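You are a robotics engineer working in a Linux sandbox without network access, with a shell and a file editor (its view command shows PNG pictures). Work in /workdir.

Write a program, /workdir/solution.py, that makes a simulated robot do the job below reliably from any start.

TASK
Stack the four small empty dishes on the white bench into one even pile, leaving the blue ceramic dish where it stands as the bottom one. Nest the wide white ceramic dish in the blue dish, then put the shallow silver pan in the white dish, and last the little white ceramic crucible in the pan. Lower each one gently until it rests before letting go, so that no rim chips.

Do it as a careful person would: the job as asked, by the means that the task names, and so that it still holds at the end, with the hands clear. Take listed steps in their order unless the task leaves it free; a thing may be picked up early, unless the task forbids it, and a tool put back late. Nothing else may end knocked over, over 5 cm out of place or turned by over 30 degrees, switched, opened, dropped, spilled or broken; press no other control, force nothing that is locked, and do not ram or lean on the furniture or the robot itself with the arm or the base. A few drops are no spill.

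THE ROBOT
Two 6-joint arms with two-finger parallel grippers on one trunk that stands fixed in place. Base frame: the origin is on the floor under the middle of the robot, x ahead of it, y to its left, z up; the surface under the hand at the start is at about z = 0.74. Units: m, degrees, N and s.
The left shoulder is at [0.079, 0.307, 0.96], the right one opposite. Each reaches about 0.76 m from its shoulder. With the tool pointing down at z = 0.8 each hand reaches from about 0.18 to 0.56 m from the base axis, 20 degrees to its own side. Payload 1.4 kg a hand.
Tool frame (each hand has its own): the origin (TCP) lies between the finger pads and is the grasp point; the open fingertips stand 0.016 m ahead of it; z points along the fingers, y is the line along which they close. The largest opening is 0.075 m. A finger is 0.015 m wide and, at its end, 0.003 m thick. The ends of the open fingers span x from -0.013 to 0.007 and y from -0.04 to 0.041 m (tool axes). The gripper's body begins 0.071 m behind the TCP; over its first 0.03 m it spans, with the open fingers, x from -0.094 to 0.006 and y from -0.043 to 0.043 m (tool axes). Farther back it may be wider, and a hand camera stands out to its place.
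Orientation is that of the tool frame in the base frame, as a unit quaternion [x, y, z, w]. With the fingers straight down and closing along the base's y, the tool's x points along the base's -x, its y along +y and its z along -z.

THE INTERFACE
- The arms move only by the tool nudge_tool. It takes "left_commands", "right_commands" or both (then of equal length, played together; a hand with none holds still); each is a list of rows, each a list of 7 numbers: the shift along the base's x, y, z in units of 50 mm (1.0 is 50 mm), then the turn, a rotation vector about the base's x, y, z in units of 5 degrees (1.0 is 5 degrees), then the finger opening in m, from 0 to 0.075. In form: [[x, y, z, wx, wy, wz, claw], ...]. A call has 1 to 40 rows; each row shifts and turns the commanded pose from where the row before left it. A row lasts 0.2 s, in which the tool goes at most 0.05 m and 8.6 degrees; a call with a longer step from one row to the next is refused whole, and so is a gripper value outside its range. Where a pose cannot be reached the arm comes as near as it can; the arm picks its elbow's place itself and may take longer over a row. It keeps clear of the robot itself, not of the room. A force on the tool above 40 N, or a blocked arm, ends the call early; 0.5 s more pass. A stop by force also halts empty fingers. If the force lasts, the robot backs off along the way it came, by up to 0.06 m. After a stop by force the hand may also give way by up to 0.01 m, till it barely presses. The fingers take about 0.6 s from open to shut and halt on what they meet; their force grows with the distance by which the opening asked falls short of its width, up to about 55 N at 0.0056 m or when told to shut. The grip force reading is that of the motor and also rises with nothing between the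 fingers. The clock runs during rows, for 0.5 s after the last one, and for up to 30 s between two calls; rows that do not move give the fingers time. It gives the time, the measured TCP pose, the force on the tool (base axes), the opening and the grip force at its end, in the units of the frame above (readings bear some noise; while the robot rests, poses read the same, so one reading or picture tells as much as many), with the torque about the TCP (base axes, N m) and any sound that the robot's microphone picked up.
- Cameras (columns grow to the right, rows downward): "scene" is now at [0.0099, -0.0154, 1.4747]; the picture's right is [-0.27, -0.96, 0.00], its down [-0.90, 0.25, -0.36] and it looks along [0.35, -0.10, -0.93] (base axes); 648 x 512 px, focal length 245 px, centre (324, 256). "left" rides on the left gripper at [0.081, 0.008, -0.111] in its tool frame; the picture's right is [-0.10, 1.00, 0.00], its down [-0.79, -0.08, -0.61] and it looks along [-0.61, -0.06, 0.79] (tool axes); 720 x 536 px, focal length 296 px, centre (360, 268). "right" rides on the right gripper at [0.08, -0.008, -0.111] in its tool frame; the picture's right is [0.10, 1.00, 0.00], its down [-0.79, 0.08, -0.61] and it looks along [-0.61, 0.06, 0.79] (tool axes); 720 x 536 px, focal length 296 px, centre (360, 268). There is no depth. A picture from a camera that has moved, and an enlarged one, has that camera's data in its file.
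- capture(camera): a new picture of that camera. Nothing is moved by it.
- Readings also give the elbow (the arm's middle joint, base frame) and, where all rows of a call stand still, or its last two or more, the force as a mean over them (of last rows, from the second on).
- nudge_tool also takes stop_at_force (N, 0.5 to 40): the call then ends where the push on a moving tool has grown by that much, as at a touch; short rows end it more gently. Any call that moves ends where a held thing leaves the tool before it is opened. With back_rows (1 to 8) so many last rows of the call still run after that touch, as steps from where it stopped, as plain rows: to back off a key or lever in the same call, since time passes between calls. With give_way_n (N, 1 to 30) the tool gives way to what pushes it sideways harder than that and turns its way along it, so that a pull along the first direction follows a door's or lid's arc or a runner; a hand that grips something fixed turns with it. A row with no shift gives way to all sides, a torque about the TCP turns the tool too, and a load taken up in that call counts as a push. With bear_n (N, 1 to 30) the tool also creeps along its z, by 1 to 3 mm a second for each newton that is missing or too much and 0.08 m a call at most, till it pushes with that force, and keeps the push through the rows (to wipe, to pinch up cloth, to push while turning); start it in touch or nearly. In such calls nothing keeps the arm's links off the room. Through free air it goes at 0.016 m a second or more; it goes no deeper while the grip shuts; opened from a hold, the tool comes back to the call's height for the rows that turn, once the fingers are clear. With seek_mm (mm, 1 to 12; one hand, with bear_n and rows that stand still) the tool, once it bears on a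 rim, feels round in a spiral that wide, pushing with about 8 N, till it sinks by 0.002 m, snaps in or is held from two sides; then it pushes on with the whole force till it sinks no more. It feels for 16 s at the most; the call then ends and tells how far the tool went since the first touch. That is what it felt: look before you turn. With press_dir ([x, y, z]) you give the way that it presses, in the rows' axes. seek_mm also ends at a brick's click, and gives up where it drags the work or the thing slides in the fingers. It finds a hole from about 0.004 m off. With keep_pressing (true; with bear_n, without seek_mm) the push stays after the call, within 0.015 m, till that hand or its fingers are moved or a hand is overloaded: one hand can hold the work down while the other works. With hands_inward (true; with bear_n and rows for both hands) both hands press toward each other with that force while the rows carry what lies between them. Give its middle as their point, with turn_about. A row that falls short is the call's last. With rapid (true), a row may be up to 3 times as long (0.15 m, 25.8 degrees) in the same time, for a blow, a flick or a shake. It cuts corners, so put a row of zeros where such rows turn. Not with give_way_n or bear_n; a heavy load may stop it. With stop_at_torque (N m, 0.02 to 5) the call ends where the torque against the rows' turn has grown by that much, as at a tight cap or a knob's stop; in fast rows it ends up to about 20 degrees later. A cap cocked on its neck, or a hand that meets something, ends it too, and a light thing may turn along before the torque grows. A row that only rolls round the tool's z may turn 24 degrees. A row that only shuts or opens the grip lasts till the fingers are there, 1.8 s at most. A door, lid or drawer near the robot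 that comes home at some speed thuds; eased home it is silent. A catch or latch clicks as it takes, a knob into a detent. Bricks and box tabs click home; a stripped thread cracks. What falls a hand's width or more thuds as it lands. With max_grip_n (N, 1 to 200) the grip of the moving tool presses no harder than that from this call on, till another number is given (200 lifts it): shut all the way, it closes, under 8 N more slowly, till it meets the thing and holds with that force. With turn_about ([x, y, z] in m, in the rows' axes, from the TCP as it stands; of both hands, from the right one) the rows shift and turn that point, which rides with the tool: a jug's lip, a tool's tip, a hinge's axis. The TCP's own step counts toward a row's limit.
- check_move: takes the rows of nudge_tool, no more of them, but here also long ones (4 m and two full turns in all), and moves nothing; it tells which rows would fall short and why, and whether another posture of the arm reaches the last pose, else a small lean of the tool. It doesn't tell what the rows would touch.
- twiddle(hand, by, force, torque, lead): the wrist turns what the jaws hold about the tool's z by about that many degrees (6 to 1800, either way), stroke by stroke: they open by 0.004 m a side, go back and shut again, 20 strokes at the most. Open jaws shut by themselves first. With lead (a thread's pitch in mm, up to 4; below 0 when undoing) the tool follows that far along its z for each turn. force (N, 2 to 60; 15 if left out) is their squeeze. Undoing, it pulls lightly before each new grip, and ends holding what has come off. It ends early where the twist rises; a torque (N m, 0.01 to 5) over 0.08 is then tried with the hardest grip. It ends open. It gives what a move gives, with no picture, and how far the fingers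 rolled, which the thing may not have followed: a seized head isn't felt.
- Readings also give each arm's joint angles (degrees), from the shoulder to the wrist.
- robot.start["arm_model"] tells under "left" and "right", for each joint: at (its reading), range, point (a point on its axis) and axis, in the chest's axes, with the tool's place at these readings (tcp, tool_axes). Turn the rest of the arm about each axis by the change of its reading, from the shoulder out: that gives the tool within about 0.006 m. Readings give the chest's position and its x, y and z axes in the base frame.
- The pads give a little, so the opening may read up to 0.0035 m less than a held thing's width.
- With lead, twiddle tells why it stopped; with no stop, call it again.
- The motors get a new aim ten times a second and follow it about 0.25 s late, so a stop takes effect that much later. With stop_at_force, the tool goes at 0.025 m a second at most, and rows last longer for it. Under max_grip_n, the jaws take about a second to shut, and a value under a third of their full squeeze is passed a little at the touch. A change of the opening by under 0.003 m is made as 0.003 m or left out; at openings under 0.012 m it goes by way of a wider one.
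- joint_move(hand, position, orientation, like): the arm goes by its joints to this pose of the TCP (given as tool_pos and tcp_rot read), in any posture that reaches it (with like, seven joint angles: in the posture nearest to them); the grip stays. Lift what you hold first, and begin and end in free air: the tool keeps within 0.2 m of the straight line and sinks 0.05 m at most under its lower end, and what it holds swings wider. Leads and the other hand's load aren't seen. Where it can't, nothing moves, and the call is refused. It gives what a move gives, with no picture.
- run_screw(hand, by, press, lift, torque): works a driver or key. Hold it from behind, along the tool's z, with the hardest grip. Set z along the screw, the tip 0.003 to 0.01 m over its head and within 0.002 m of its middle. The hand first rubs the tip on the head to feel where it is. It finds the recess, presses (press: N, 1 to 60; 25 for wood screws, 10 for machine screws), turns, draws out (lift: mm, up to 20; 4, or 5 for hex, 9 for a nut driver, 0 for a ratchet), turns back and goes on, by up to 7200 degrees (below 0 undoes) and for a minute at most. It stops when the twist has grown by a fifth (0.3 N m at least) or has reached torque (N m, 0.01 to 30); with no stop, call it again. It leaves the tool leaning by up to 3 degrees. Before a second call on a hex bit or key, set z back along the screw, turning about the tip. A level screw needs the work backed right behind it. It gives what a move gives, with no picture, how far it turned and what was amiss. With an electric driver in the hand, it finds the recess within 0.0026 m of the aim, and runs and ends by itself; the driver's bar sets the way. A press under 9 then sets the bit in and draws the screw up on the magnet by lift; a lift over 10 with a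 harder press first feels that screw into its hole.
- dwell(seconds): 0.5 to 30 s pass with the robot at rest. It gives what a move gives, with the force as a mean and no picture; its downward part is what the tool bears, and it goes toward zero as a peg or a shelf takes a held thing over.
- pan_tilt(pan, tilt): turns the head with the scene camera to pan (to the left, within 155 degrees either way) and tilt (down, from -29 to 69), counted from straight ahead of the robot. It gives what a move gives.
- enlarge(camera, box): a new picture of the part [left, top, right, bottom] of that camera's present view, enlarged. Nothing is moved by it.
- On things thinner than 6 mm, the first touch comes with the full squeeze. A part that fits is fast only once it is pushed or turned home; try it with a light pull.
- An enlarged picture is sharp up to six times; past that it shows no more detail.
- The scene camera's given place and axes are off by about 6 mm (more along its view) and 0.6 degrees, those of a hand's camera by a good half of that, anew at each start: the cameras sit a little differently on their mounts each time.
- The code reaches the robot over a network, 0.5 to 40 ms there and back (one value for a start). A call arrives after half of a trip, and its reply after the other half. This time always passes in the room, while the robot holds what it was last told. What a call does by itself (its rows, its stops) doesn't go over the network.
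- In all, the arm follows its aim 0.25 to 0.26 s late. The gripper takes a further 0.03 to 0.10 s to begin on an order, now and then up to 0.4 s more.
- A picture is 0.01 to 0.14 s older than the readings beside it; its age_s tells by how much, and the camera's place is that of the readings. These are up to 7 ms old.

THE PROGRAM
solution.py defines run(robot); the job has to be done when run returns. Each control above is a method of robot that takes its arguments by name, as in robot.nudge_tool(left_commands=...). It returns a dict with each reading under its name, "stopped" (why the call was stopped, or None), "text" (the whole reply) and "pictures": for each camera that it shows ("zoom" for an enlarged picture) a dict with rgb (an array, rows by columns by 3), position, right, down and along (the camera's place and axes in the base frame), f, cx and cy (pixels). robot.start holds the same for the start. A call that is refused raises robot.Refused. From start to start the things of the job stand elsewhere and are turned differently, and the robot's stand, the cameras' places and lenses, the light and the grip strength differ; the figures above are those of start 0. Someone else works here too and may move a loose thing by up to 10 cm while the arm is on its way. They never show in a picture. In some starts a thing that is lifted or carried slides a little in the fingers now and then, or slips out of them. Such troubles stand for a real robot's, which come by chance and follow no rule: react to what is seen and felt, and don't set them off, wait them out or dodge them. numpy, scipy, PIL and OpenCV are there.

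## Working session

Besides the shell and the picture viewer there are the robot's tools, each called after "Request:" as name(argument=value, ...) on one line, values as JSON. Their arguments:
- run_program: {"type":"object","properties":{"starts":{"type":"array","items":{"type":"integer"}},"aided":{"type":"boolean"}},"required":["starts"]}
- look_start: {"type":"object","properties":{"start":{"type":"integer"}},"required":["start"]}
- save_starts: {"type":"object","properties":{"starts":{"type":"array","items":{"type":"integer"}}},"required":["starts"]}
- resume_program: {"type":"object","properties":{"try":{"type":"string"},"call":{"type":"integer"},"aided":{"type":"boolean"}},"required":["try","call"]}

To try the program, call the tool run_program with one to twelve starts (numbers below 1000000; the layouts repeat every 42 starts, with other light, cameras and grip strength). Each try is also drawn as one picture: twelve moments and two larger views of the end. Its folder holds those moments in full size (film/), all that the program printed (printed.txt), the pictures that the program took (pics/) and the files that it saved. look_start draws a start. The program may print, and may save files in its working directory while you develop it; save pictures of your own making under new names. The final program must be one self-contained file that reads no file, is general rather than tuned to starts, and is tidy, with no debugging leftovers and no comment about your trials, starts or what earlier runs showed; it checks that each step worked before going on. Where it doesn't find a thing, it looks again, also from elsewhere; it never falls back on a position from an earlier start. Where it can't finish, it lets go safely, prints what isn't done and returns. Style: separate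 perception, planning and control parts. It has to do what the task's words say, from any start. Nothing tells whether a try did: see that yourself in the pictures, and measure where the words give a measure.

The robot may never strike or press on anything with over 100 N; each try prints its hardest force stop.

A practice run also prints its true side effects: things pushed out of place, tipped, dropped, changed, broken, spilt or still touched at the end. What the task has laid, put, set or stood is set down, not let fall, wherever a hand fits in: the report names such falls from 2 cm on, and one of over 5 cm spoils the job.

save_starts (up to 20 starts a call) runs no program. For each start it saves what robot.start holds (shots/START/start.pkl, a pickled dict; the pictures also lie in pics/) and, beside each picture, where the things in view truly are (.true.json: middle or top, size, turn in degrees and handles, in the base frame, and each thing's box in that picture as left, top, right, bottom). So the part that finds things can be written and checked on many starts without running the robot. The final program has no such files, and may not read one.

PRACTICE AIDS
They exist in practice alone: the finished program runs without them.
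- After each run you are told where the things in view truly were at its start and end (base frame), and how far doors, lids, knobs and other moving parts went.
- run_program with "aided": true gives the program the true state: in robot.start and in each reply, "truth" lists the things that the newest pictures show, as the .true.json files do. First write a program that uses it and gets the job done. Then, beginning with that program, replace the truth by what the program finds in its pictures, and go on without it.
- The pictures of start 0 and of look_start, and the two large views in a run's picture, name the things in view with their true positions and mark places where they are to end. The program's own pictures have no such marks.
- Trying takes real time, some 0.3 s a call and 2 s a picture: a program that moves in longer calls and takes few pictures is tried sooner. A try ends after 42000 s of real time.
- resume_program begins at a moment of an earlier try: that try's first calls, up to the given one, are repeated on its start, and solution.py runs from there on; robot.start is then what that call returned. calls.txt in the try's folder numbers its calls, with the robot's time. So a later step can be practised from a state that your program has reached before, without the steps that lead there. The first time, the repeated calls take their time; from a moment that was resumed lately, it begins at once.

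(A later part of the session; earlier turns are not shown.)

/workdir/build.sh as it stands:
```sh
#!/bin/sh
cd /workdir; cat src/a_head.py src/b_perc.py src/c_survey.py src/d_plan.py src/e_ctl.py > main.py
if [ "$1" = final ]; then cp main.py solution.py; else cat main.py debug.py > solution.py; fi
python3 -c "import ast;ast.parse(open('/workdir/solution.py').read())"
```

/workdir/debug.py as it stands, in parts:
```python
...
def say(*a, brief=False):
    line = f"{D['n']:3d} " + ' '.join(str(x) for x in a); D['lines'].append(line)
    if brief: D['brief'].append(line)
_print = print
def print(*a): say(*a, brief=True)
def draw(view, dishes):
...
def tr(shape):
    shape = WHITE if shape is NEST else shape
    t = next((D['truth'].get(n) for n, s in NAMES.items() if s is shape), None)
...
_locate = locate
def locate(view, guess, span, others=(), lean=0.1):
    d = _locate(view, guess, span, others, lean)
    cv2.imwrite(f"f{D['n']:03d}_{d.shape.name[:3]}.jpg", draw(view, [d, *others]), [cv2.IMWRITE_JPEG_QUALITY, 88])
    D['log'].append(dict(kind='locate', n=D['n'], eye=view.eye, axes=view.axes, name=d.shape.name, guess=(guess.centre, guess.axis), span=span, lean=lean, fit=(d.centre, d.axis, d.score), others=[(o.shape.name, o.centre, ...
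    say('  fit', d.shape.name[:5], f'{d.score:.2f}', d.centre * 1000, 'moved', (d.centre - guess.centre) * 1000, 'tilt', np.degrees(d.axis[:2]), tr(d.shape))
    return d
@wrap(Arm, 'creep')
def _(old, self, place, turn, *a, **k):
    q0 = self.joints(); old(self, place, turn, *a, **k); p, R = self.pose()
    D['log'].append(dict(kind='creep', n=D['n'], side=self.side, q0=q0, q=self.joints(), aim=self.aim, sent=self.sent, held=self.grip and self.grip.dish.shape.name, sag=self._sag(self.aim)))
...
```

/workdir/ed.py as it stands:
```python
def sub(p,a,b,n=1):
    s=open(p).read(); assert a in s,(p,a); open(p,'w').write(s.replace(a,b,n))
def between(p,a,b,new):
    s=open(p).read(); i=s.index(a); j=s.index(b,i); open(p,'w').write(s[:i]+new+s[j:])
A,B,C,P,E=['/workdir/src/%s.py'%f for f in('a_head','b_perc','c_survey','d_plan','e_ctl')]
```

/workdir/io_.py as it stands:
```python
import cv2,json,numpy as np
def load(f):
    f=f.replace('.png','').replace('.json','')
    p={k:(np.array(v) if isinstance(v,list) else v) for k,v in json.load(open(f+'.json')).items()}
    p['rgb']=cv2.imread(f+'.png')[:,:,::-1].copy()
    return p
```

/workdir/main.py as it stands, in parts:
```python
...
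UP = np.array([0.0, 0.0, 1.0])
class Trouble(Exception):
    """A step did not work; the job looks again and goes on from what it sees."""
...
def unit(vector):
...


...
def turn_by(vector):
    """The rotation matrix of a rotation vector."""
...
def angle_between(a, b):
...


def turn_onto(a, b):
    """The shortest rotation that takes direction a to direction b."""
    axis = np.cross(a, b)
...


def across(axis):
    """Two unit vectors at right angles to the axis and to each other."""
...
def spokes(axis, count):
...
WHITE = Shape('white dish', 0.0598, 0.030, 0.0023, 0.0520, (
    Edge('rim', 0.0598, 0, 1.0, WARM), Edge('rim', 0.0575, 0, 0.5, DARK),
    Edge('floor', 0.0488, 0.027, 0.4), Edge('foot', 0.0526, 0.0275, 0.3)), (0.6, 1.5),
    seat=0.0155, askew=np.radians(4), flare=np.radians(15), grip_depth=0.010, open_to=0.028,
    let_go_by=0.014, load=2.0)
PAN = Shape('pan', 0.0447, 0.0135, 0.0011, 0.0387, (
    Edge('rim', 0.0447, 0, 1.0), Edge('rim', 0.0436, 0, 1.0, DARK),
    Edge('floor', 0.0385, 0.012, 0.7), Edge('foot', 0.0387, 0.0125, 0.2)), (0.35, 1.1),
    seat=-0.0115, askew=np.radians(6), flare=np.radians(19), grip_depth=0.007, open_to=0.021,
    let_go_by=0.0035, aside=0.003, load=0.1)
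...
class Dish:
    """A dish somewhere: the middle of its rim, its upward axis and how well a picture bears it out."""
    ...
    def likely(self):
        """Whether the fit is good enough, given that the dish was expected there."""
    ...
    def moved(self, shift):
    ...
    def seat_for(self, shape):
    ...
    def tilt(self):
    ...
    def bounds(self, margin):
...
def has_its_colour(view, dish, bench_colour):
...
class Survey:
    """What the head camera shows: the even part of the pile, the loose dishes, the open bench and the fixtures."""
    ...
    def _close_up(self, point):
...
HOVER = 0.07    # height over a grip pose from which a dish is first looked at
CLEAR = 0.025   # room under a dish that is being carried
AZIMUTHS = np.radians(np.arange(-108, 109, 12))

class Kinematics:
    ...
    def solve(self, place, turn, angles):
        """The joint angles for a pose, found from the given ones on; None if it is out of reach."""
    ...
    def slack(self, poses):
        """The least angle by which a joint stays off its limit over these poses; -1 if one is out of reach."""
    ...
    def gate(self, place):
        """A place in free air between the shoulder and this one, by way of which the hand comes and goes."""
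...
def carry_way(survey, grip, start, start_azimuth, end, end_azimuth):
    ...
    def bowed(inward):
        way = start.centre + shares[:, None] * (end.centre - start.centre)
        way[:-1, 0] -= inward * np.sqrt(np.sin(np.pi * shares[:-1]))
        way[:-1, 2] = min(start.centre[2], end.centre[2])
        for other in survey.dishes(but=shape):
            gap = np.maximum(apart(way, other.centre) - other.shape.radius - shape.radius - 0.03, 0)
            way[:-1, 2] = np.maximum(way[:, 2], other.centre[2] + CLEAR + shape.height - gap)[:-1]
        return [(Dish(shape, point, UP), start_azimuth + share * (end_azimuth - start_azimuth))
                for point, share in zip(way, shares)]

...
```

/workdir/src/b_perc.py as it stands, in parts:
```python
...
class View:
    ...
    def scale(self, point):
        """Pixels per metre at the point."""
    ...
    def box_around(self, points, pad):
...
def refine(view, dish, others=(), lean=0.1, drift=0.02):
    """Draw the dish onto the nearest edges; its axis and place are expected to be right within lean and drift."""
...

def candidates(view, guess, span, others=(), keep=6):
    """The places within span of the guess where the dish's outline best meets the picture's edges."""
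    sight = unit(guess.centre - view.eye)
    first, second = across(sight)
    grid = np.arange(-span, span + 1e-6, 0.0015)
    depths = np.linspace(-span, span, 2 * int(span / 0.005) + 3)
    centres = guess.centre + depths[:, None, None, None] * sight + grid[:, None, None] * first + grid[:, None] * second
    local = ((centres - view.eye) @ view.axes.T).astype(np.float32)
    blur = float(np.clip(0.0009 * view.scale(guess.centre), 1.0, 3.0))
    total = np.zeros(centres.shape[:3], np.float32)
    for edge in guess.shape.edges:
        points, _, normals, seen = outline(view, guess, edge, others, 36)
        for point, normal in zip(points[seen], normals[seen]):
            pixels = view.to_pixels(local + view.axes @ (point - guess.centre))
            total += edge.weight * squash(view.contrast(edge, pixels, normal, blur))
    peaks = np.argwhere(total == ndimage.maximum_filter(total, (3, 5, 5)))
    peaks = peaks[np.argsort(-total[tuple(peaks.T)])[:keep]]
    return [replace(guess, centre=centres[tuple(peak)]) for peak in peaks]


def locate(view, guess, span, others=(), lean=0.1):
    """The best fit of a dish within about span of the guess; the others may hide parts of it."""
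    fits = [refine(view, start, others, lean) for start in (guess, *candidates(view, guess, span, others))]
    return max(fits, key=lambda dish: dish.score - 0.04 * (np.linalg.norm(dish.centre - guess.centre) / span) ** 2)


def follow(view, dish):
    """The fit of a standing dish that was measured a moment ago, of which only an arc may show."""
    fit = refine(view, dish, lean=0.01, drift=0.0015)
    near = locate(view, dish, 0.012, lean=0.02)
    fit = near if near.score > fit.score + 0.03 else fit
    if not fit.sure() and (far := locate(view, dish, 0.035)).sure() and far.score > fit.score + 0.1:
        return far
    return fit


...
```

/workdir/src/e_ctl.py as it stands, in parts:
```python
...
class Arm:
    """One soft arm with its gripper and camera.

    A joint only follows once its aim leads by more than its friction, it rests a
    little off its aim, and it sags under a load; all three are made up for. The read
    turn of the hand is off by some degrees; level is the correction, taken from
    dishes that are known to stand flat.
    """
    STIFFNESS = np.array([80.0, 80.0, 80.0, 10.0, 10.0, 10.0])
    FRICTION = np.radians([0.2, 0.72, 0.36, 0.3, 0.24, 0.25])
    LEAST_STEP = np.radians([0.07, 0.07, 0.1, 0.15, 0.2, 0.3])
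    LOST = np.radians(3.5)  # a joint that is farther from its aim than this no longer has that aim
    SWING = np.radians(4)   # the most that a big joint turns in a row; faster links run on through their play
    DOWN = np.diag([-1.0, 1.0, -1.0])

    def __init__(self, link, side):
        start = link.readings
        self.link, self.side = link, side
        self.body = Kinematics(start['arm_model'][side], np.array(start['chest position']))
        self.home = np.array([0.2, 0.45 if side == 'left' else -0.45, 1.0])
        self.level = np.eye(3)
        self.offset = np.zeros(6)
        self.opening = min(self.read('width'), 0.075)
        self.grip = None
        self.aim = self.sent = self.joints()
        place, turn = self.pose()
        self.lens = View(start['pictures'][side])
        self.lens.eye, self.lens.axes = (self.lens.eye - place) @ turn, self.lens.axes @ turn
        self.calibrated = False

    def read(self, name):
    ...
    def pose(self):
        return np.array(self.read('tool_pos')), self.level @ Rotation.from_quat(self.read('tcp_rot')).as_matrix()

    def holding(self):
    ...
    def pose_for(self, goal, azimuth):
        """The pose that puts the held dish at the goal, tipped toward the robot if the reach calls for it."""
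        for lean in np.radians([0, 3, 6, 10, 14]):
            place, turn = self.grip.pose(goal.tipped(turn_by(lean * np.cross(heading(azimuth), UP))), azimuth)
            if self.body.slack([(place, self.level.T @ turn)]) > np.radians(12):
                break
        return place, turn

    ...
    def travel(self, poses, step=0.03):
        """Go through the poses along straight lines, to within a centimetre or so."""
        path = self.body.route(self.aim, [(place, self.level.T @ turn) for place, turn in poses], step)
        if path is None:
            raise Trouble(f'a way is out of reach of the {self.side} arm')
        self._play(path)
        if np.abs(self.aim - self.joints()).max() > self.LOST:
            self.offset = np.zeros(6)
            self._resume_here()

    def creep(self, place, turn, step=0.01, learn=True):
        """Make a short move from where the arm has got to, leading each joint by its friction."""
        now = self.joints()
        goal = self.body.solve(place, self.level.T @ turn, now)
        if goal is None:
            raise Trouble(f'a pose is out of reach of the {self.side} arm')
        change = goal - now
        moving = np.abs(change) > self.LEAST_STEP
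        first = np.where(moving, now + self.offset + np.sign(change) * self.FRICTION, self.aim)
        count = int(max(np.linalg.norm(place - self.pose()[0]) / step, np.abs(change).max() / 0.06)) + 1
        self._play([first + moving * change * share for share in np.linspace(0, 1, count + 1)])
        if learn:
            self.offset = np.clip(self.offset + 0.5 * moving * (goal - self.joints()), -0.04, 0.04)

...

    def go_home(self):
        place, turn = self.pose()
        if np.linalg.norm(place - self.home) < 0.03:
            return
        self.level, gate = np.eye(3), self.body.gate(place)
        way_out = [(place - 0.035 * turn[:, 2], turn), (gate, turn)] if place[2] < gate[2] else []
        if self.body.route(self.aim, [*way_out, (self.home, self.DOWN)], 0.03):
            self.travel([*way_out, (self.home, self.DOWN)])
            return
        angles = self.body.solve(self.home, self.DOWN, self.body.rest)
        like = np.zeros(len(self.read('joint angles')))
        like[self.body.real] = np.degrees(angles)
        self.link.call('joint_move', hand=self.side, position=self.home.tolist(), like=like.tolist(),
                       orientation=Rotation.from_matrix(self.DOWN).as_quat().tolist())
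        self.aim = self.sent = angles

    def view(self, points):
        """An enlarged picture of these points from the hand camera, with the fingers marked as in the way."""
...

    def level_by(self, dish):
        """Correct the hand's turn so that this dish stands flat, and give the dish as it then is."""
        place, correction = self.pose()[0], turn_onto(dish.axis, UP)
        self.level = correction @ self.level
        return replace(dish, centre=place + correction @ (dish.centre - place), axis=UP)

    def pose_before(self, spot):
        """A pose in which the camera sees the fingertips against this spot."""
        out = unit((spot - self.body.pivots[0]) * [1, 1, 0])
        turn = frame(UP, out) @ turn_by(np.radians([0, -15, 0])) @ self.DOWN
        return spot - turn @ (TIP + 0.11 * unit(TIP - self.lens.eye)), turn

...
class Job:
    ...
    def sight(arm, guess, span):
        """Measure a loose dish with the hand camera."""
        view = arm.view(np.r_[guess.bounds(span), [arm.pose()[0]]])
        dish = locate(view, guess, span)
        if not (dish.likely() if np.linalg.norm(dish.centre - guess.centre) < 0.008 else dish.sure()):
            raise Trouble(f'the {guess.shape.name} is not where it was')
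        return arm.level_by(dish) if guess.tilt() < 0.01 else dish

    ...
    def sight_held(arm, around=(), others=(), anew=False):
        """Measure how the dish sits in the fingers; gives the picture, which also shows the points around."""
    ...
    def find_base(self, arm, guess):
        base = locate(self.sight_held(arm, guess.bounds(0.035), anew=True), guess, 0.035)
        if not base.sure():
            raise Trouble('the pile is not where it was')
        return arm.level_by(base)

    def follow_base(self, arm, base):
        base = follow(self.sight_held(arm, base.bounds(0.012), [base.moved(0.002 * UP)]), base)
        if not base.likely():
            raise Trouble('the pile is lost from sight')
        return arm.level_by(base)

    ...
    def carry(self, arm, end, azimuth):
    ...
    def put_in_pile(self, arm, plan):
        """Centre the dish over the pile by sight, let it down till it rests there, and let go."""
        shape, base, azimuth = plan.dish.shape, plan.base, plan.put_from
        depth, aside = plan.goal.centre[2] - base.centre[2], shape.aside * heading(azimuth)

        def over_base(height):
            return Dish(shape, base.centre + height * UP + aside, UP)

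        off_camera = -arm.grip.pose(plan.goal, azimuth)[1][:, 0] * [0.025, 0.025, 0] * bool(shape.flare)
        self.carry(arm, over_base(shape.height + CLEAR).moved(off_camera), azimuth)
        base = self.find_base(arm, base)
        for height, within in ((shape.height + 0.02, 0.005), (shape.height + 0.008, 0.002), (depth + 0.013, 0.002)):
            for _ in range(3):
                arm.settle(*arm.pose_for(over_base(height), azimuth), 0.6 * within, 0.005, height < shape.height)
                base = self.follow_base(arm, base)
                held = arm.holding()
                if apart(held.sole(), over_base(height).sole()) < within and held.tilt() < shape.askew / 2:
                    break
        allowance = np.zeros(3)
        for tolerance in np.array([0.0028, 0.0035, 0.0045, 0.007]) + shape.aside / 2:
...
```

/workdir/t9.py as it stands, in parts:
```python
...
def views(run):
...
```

View /tmp/m.png

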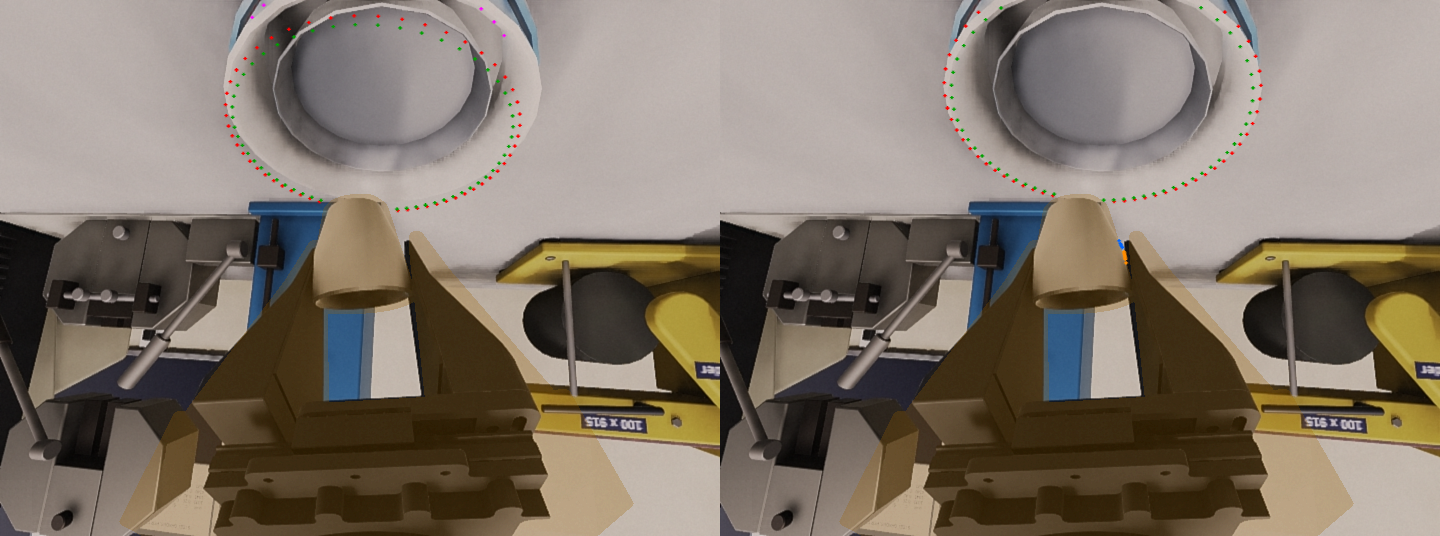

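```bash
cd /workdir; cat >> t31.py <<'EOF'
rng=np.random.default_rng(0); T=b
for k in range(14):
    G=replace(T,centre=T.centre+rng.normal(0,.008,3),axis=turn_by(rng.normal(0,.05,3))@T.axis)
    fits=[refine(v,s) for s in (G,*candidates(v,G,.035,keep=16))]
    ok=[i for i,f in enumerate(fits) if np.linalg.norm(f.centre-T.centre)<.003]
    bb=max(fits[:7],key=lambda d:d.score); b2=max(fits,key=lambda d:d.score); r=refine(v,bb)
    print(round(np.degrees(angle_between(G.axis,T.axis)),1),ok,round(bb.score,2),round(np.linalg.norm(bb.centre-T.centre)*1000),'|',round(b2.score,2),round(np.linalg.norm(b2.centre-T.centre)*1000),'| again',round(r.score,2),round(np.linalg.norm(r.centre-T.centre)*1000))
EOF
python3 t31.py | tail -14
```

```text
1.6 [0, 1] 0.5 0 | 0.5 0 | again 0.5 0
4.0 [1, 5, 6] 0.5 0 | 0.5 0 | again 0.5 0
2.6 [1] 0.5 0 | 0.5 0 | again 0.5 0
4.4 [2, 5] 0.5 0 | 0.5 0 | again 0.5 0
3.0 [0, 2] 0.5 0 | 0.5 0 | again 0.5 0
1.7 [0, 1] 0.5 0 | 0.5 0 | again 0.5 0
5.7 [0, 2, 5] 0.5 0 | 0.5 0 | again 0.5 0
4.1 [1] 0.5 0 | 0.5 0 | again 0.5 0
3.5 [1, 2] 0.5 0 | 0.5 0 | again 0.5 0
3.9 [1] 0.5 0 | 0.5 0 | again 0.5 0
1.7 [1] 0.5 0 | 0.5 0 | again 0.5 0
6.3 [] 0.4 26 | 0.4 26 | again 0.41 25
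4.2 [3, 4, 5] 0.5 0 | 0.5 0 | again 0.5 0
2.1 [1] 0.5 0 | 0.5 0 | again 0.5 0
```

```bash
cd /workdir; cat > t32.py <<'EOF'
import pickle,glob,sys,numpy as np
np.set_printoptions(precision=1,suppress=True,linewidth=200)
H={'white dish':30,'pan':13.5,'crucible':40}; R={k:[] for k in H}
for run in sorted(sum((glob.glob(f'runs/{r}_start*') for r in sys.argv[1].split(',')),[])):
    try: log=pickle.load(open(run+'/log.pkl','rb'))
    except Exception: continue
    first=False; seq=None
    for e in log:
        if e['kind']=='locate' and e['span']==.035 and e['name'] in('blue dish','white dish in the blue one') and e['lean']==.1: first=True
        if e['kind']=='rel' and e['true'] is not None:
            if first: seq=[]; R[e['name']].append(seq); first=False
            if seq is not None: seq.append(e['true'][2]-H[e['name']])
for k,v in R.items():
    a=np.array([s[:3] for s in v if len(s)>2]); print(k,len(a),'mean',a.mean(0),'sd',a.std(0),'min',a.min(0),'max',a.max(0)); print('  ',np.sort(a[:,0]))
EOF
python3 t32.py 022,024,025
```

```text
white dish 34 mean [26.8 21.4  8.7] sd [6.4 1.3 3.2] min [ 8. 19.  2.] max [39. 24. 24.]
   [ 8. 12. 15. 18. 21. 22. 23. 23. 24. 25. 25. 25. 26. 27. 27. 28. 28. 28. 29. 29. 29. 30. 30. 30. 31. 31. 31. 32. 32. 32. 33. 33. 36. 39.]
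pan 34 mean [23.8 17.7  7. ] sd [6.8 1.8 1.1] min [11.2 13.2  4.3] max [34.2 21.2  9.3]
   [11.2 11.2 11.2 14.2 15.2 16.2 16.2 18.2 18.2 19.2 19.2 21.2 21.2 22.2 24.2 24.2 25.2 25.2 25.2 26.2 26.2 26.2 27.2 28.2 29.2 29.2 30.2 30.2 30.2 31.2 32.2 34.2 34.2 34.2]
crucible 35 mean [25.1 18.6  7.5] sd [5.9 1.9 1.5] min [ 9. 14.  5.] max [37. 22. 11.]
   [ 9. 14. 17. 18. 19. 20. 22. 22. 22. 23. 23. 23. 23. 23. 24. 24. 24. 25. 25. 25. 25. 26. 26. 27. 27. 27. 29. 30. 31. 31. 33. 34. 34. 35. 37.]
```

```bash
cd /workdir; cp -r src src_v1; cat > /tmp/e.py <<'EOF'
from ed import *
# search with tilted guesses
sub(B,'''def follow(view, dish):''','''def search(view, guess, span):
    """Like locate, for an axis that may be off by some degrees: a weak fit is also tried from tilted guesses."""
    fits = [locate(view, guess, span)]
    if fits[0].score < guess.shape.sure + 0.06:
        fits += [locate(view, replace(guess, axis=unit(guess.axis + 0.1 * way)), span) for way in spokes(guess.axis, 4)]
    return max(fits, key=lambda dish: dish.score)


def follow(view, dish):''')
sub(E,"base = locate(self.sight_held(arm, guess.bounds(0.035), anew=True), guess, 0.035)","base = search(self.sight_held(arm, guess.bounds(0.035), anew=True), guess, 0.035)")
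sub(E,"        dish = locate(view, guess, span)\n","        dish = (search if span > 0.02 else locate)(view, guess, span)\n")
# height correction
sub(E,'''    turn of the hand is off by some degrees; level is the correction, taken from
    dishes that are known to stand flat.''','''    pose of the hand is off by some degrees and millimetres; level and rise correct its
    turn and its height, and are taken from dishes that are known to stand flat.''')
sub(E,"        self.level = np.eye(3)\n        self.offset","        self.level, self.rise = np.eye(3), 0.0\n        self.offset")
sub(E,'''        return np.array(self.read('tool_pos')), self.level @ Rotation.from_quat(self.read('tcp_rot')).as_matrix()
''','''        return self.read('tool_pos') + self.rise * UP, self.level @ Rotation.from_quat(self.read('tcp_rot')).as_matrix()

    def as_read(self, place, turn):
        return place - self.rise * UP, self.level.T @ turn
''')
sub(E,"self.body.slack([(place, self.level.T @ turn)])","self.body.slack([self.as_read(place, turn)])")
sub(E,"[(place, self.level.T @ turn) for place, turn in poses]","[self.as_read(*pose) for pose in poses]")
sub(E,"self.body.solve(place, self.level.T @ turn, now)","self.body.solve(*self.as_read(place, turn), now)")
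sub(E,'''    def go_home(self):
        place, turn = self.pose()
''','''    def go_home(self):
        self.level, self.rise = np.eye(3), 0.0
        place, turn = self.pose()
''')
sub(E,"        self.level, gate = np.eye(3), self.body.gate(place)\n","        gate = self.body.gate(place)\n")
between(E,"    def level_by(self, dish):","    def pose_before",'''    def level_by(self, dish, known):
        """Correct the hand's pose so that this dish stands flat and as high as the known one; gives it as it then is."""
        place, correction = self.pose()[0], turn_onto(dish.axis, UP)
        centre = place + correction @ (dish.centre - place)
        self.level, self.rise = correction @ self.level, self.rise + known.centre[2] - centre[2]
        return replace(dish, centre=np.r_[centre[:2], known.centre[2]], axis=UP)

''')
sub(E,"return arm.level_by(dish) if guess.tilt() < 0.01 else dish","return arm.level_by(dish, guess) if guess.tilt() < 0.01 else dish")
sub(E,'''            raise Trouble('the pile is not where it was')
        return arm.level_by(base)''','''            raise Trouble('the pile is not where it was')
        return arm.level_by(base, guess)''')
sub(E,'''    def follow_base(self, arm, base):
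        base = follow(self.sight_held(arm, base.bounds(0.012), [base.moved(0.002 * UP)]), base)
        if not base.likely():
            raise Trouble('the pile is lost from sight')
        return arm.level_by(base)''','''    def follow_base(self, arm, before):
        base = follow(self.sight_held(arm, before.bounds(0.012), [before.moved(0.002 * UP)]), before)
        if not base.likely():
            raise Trouble('the pile is lost from sight')
        return arm.level_by(base, before)''')
sub(P,"CLEAR = 0.025   # room under a dish that is being carried\n","CLEAR = 0.025   # room under a dish that is carried over the bench\nSKIM = 0.02     # room under a dish that is carried over another one\n")
sub(P,"other.centre[2] + CLEAR + shape.height - gap","other.centre[2] + SKIM + shape.height - gap")
sub(E,"self.carry(arm, over_base(shape.height + CLEAR).moved(off_camera), azimuth)","self.carry(arm, over_base(shape.height + SKIM).moved(off_camera), azimuth)")
sub(E,"((shape.height + 0.02, 0.005), (shape.height + 0.008, 0.002)","((shape.height + SKIM, 0.005), (shape.height + 0.008, 0.002)")
EOF
PYTHONPATH=/workdir python3 /tmp/e.py; ./build.sh; cat t8.py | head -30; ls runs/026_start8/pics | grep scene | tr '\n' ' '; ls runs/026_start10/pics | grep scene| tr '\n' ' '; ls runs/026_start19/pics | grep scene| tr '\n' ' '
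```

```text
# offline plan check over all layouts
exec(open('main.py').read())
import pickle,json,time,sys
np.set_printoptions(precision=0,suppress=True,linewidth=200)
N={'rinsing dish':BLUE,'etching dish':WHITE,'weighing pan':PAN,'crucible':CRUCIBLE}
class S(Survey):
    def __init__(s,T,disc):
        s.pile=[standing(BLUE,T['rinsing dish'])]; s.loose={N[n]:standing(N[n],T[n]) for n in list(N)[1:]}; s.grid=bench_grid(s.STEP); s.edge=disc[0]-.323
        ys=s.grid[0,:,1]; s.back=np.where(ys<disc[1]-.42,disc[0]-.045,disc[0]+.02); s.back[ys<disc[1]-1.15]=disc[0]-.125
        s.blocks=[Block(disc + [-0.152, -0.082, -0.05], disc + [0.1, 0.082, -0.02])]
    def room_at(s,p): return np.maximum(np.minimum(p[...,0]-s.edge,s.back[s._cell(p)[1]]-p[...,0]),0)
for k in (range(int(sys.argv[1]),int(sys.argv[2])) if len(sys.argv)==3 else map(int,sys.argv[1].split(','))):
    d=pickle.load(open(f'shots/{k}/start.pkl','rb')); T={}
    for c in ['scene','left','right']:
        for t in json.load(open(f'shots/{k}/pics/000_{c}.true.json'))['things']: T[t['name']]=np.array(t['centre'])
    B={h:Kinematics(d['arm_model'][h],np.array(d['chest position'])) for h in('left','right')}
    disc=np.r_[T['lower grip lever'][:2]+[.043,.676] if 'lower grip lever' in T else T['upper grip lever'][:2]+[.043,.873] if 'upper grip lever' in T else [.735,.545],.953]
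    s=S(T,disc); line=f'{k:2d} '; t0=time.process_time()
    while len(s.pile)<4:
        sh=PILE[len(s.pile)]
        try: p=plan_transfer(B,s,sh,Counter())
        except Trouble as e: line+=str(e); break
        b=B[p.side]; home=np.array([.2,.45 if p.side=='left' else -.45,1]); q=b.solve(home,Arm.DOWN,b.rest)
        P,R=p.grip.pose(p.dish,p.take_from); end=p.goal.moved(UP*.05); P2,R2=p.grip.pose(p.goal,p.put_from)
        up=p.grip.dish.carried_by(*p.grip.raised(CLEAR,P,R))
        poses=[(b.gate(P),R),p.grip.raised(HOVER,P,R),(P,R),*[p.grip.pose(*w) for w in carry_way(s,p.grip,up,p.take_from,end,p.put_from)],(P2,R2),(P2-.07*R2[:,2],R2),(b.gate(P2),R2),(home,Arm.DOWN)]
        r=b.route(q,poses,.03); H=hand_points(sh.open_to); gaps=[s.fixture_gap(a+H@t.T)*1000 for a,t in poses]
        line+=f"{sh.name[:3]} {p.side[0]} {p.merit:.2f} {np.degrees(np.arcsin(p.grip.dish.axis[:2])).sum():+3.0f} {np.degrees(p.take_from):+3.0f}{np.degrees(p.put_from):+4.0f} g{min(gaps):.0f}{'' if r else ' NOROUTE'} | "
        if p.base is None: s.loose[sh]=p.goal; line+=f'via {p.goal.centre[:2]*1000} '
        else: s.pile.append(p.goal); del s.loose[sh]
000_scene.json 000_scene.png 005_scene.json 005_scene.png 031_scene.json 031_scene.png 036_scene.json 036_scene.png 050_scene.json 050_scene.png 063_scene.json 063_scene.png 077_scene.json 077_scene.png 090_scene.json 090_scene.png 103_scene.json 103_scene.png 115_scene.json 115_scene.png 128_scene.json 128_scene.png 140_scene.json 140_scene.png 152_scene.json 152_scene.png 000_scene.json 000_scene.png 005_scene.json 005_scene.png 031_scene.json 031_scene.png 036_scene.json 036_scene.png 050_scene.json 050_scene.png 063_scene.json 063_scene.png 077_scene.json 077_scene.png 098_scene.json 098_scene.png 103_scene.json 103_scene.png 116_scene.json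 116_scene.png 128_scene.json 128_scene.png 141_scene.json 141_scene.png 153_scene.json 153_scene.png 165_scene.json 165_scene.png 000_scene.json 000_scene.png 005_scene.json 005_scene.png 031_scene.json 031_scene.png 037_scene.json 037_scene.png 051_scene.json 051_scene.png 064_scene.json 064_scene.png 078_scene.json 078_scene.png 091_scene.json 091_scene.png 104_scene.json 104_scene.png 116_scene.json 116_scene.png 129_scene.json 129_scene.png 141_scene.json 141_scene.png 153_scene.json 153_scene.png 
```

```bash
cd /workdir; cat > /tmp/e.py <<'EOF'
from ed import *
between(B,"def candidates(","    local = ((centres",'''def best_places(view, guess, centres, others=(), keep=6):
    """The dish at those of a grid of centres where its outline best meets the picture's edges."""
''')
between(B,"def locate(view","    return max(fits, key=lambda dish: dish.score - 0.04",'''def locate(view, guess, span, others=(), lean=0.1):
    """The best fit of a dish within about span of the guess; the others may hide parts of it."""
    sight = unit(guess.centre - view.eye)
    first, second = across(sight)
    grid = np.arange(-span, span + 1e-6, 0.0015)
    depths = np.linspace(-span, span, 2 * int(span / 0.005) + 3)
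    centres = guess.centre + depths[:, None, None, None] * sight + grid[:, None, None] * first + grid[:, None] * second
    fits = [refine(view, start, others, lean) for start in (guess, *best_places(view, guess, centres, others))]
''')
sub(B,'''def follow(view, dish):''','''def askew_fits(view, shape, top):
    """Fits of a dish that lies on this top of the pile or leans against it, at whatever tilt."""
    steps = np.arange(-0.12, 0.121, 0.002)
    offsets = np.stack(np.meshgrid([-0.015, 0.015], steps, steps, indexing='ij')[::-1], -1)
    axes = [UP] + [unit(UP + slope * way) for slope, count in ((0.25, 7), (0.5, 13), (0.8, 18))
                   for way in spokes(UP, count)]
    return [refine(view, start, lean=0.15) for axis in axes
            for start in best_places(view, Dish(shape, top.centre, axis), top.centre + offsets, keep=2)]


def follow(view, dish):''')
EOF
PYTHONPATH=/workdir python3 /tmp/e.py; ./build.sh; cat > t33.py <<'EOF'
from t9 import *
import time,re
exec(open('debug.py').read().split('def tr(')[0].replace('def print(*a): say(*a, brief=True)',''))
np.set_printoptions(precision=0,suppress=True)
ims=[]
for run,n,sh,blue,T in [('026_start8',36,WHITE,[586,-269],[555,-188,781,33]),('026_start10',36,WHITE,[521,-249],[523,-217,796,0]),('026_start19',37,WHITE,[529,39],[531,46,787,30]),('026_start10',103,PAN,[521,-249],[545,-339,767,32])]:
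    vs={k:(w,cs) for k,w,cs in views(run) if k in(5,n)}
    S0=Survey(*vs[5]); top=S0.pile[0] if sh is WHITE else S0.pile[0].seat_for(WHITE)
    S0.close_ups=vs[n][1]; v=S0._close_up(top.centre); t=time.process_time()
    fits=sorted(askew_fits(v,sh,top),key=lambda d:-d.score); print(run,T,'top',top.centre*1000,'true',blue,round(time.process_time()-t,1),v.scale(top.centre))
    u=[]
    for d in fits:
        if all(np.linalg.norm(d.centre-o.centre)>.003 or angle_between(d.axis,o.axis)>.04 for o in u): u.append(d)
    for d in u[:5]: print('  ',round(d.score,2),(d.centre-d.axis*sh.height/2)*1000,round(np.degrees(d.tilt())),d.axis[:2]*100,has_its_colour(v,d,S0.bench_colour),round(d.bounds(0)[:,2].min()*1000))
    b=v.box_around(top.bounds(.1),0)
    for d in u[:2]: ims.append(cv2.resize(draw(v,[d])[b[1]:b[3],b[0]:b[2]],(380,340)))
cv2.imwrite('/tmp/m.png',np.vstack([np.hstack(ims[0::2]),np.hstack(ims[1::2])]))
EOF
OMP_NUM_THREADS=1 python3 t33.py
```

```text
Traceback (most recent call last):
  File "/workdir/t33.py", line 7, in <module>
    vs={k:(w,cs) for k,w,cs in views(run) if k in(5,n)}
                               ~~~~~^^^^^
  File "/workdir/t9.py", line 7, in views
    n=int(f.split('/')[-1][:3]); yield n,View(load(f)),[View(load(f'runs/{run}/pics/{n+k:03d}_zoom')) for k in(1,2,3)]
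                                                             ~~~~^^^^^^^^^^^^^^^^^^^^^^^^^^^^^^^^^^^
  File "/workdir/io_.py", line 4, in load
    p={k:(np.array(v) if isinstance(v,list) else v) for k,v in json.load(open(f+'.json')).items()}
                                                                         ~~~~^^^^^^^^^^^
FileNotFoundError: [Errno 2] No such file or directory: 'runs/026_start8/pics/032_zoom.json'
```

View /tmp/m.png

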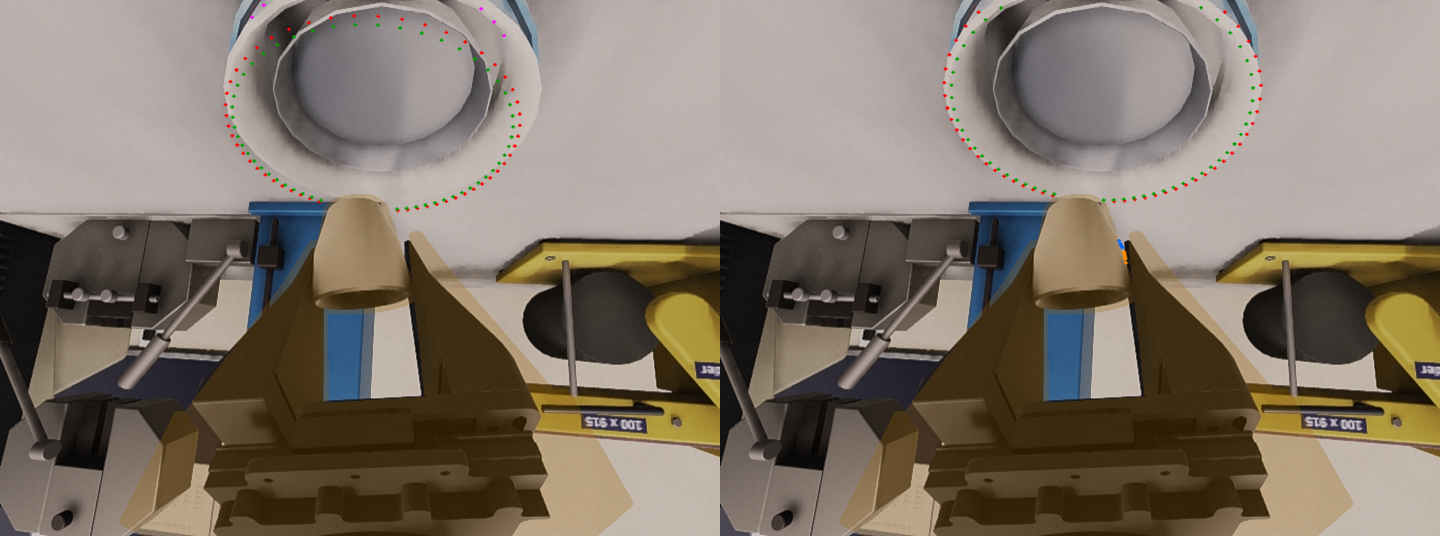

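```bash
cd /workdir; python3 - <<'EOF'
s=open('t9.py').read()
s=s.replace("n=int(f.split('/')[-1][:3]); yield","n=int(f.split('/')[-1][:3])\n        if glob.glob(f'runs/{run}/pics/{n+1:03d}_zoom.png') and glob.glob(f'runs/{run}/pics/{n+3:03d}_zoom.png'): yield")
open('t9.py','w').write(s)
EOF
OMP_NUM_THREADS=1 python3 t33.py
```

```text
026_start8 [555, -188, 781, 33] top [ 592. -268.  780.] true [586, -269] 6.9 957.5534205184466
   0.56 [ 560. -186.  782.] 33 [-16.  52.] True 741
   0.56 [ 556. -185.  785.] 33 [-15.  52.] True 745
   0.54 [ 554. -182.  789.] 29 [-16.  45.] True 751
   0.51 [ 579. -196.  758.] 37 [-37.  48.] True 715
   0.5 [ 582. -197.  754.] 37 [-39.  46.] True 711
026_start10 [523, -217, 796, 0] top [ 528. -257.  780.] true [521, -249] 6.9 1012.2116618658245
   0.57 [ 519. -220.  809.] 1 [-1. -1.] True 793
   0.49 [ 535. -229.  782.] 13 [-20.  13.] True 755
   0.48 [ 537. -230.  797.] 38 [-49.  38.] True 753
   0.48 [ 538. -229.  796.] 39 [-58.  24.] True 752
   0.45 [ 546. -232.  778.] 26 [-41.  16.] True 742
026_start19 [531, 46, 787, 30] top [527.  43. 780.] true [529, 39] 7.2 1067.0352799087073
   0.56 [536.  50. 776.] 29 [-14. -47.] True 738
   0.56 [532.  50. 781.] 30 [-14. -48.] True 743
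   0.52 [526.  52. 787.] 29 [-25. -41.] True 749
   0.52 [518.  47. 796.] 27 [ -5. -45.] True 759
   0.52 [545.  53. 761.] 33 [-37. -40.] True 720
026_start10 [545, -339, 767, 32] top [ 528. -257.  796.] true [521, -249] 7.3 1015.5643934725326
   0.51 [ 537. -338.  788.] 32 [ 13. -51.] True 761
   0.51 [ 530. -334.  797.] 32 [ 13. -52.] True 771
   0.43 [ 630. -207.  803.] 27 [ 40. -20.] True 779
   0.43 [ 474. -267.  806.] 41 [53. 39.] False 775
   0.43 [ 510. -274.  782.] 37 [-2. 60.] True 753
```

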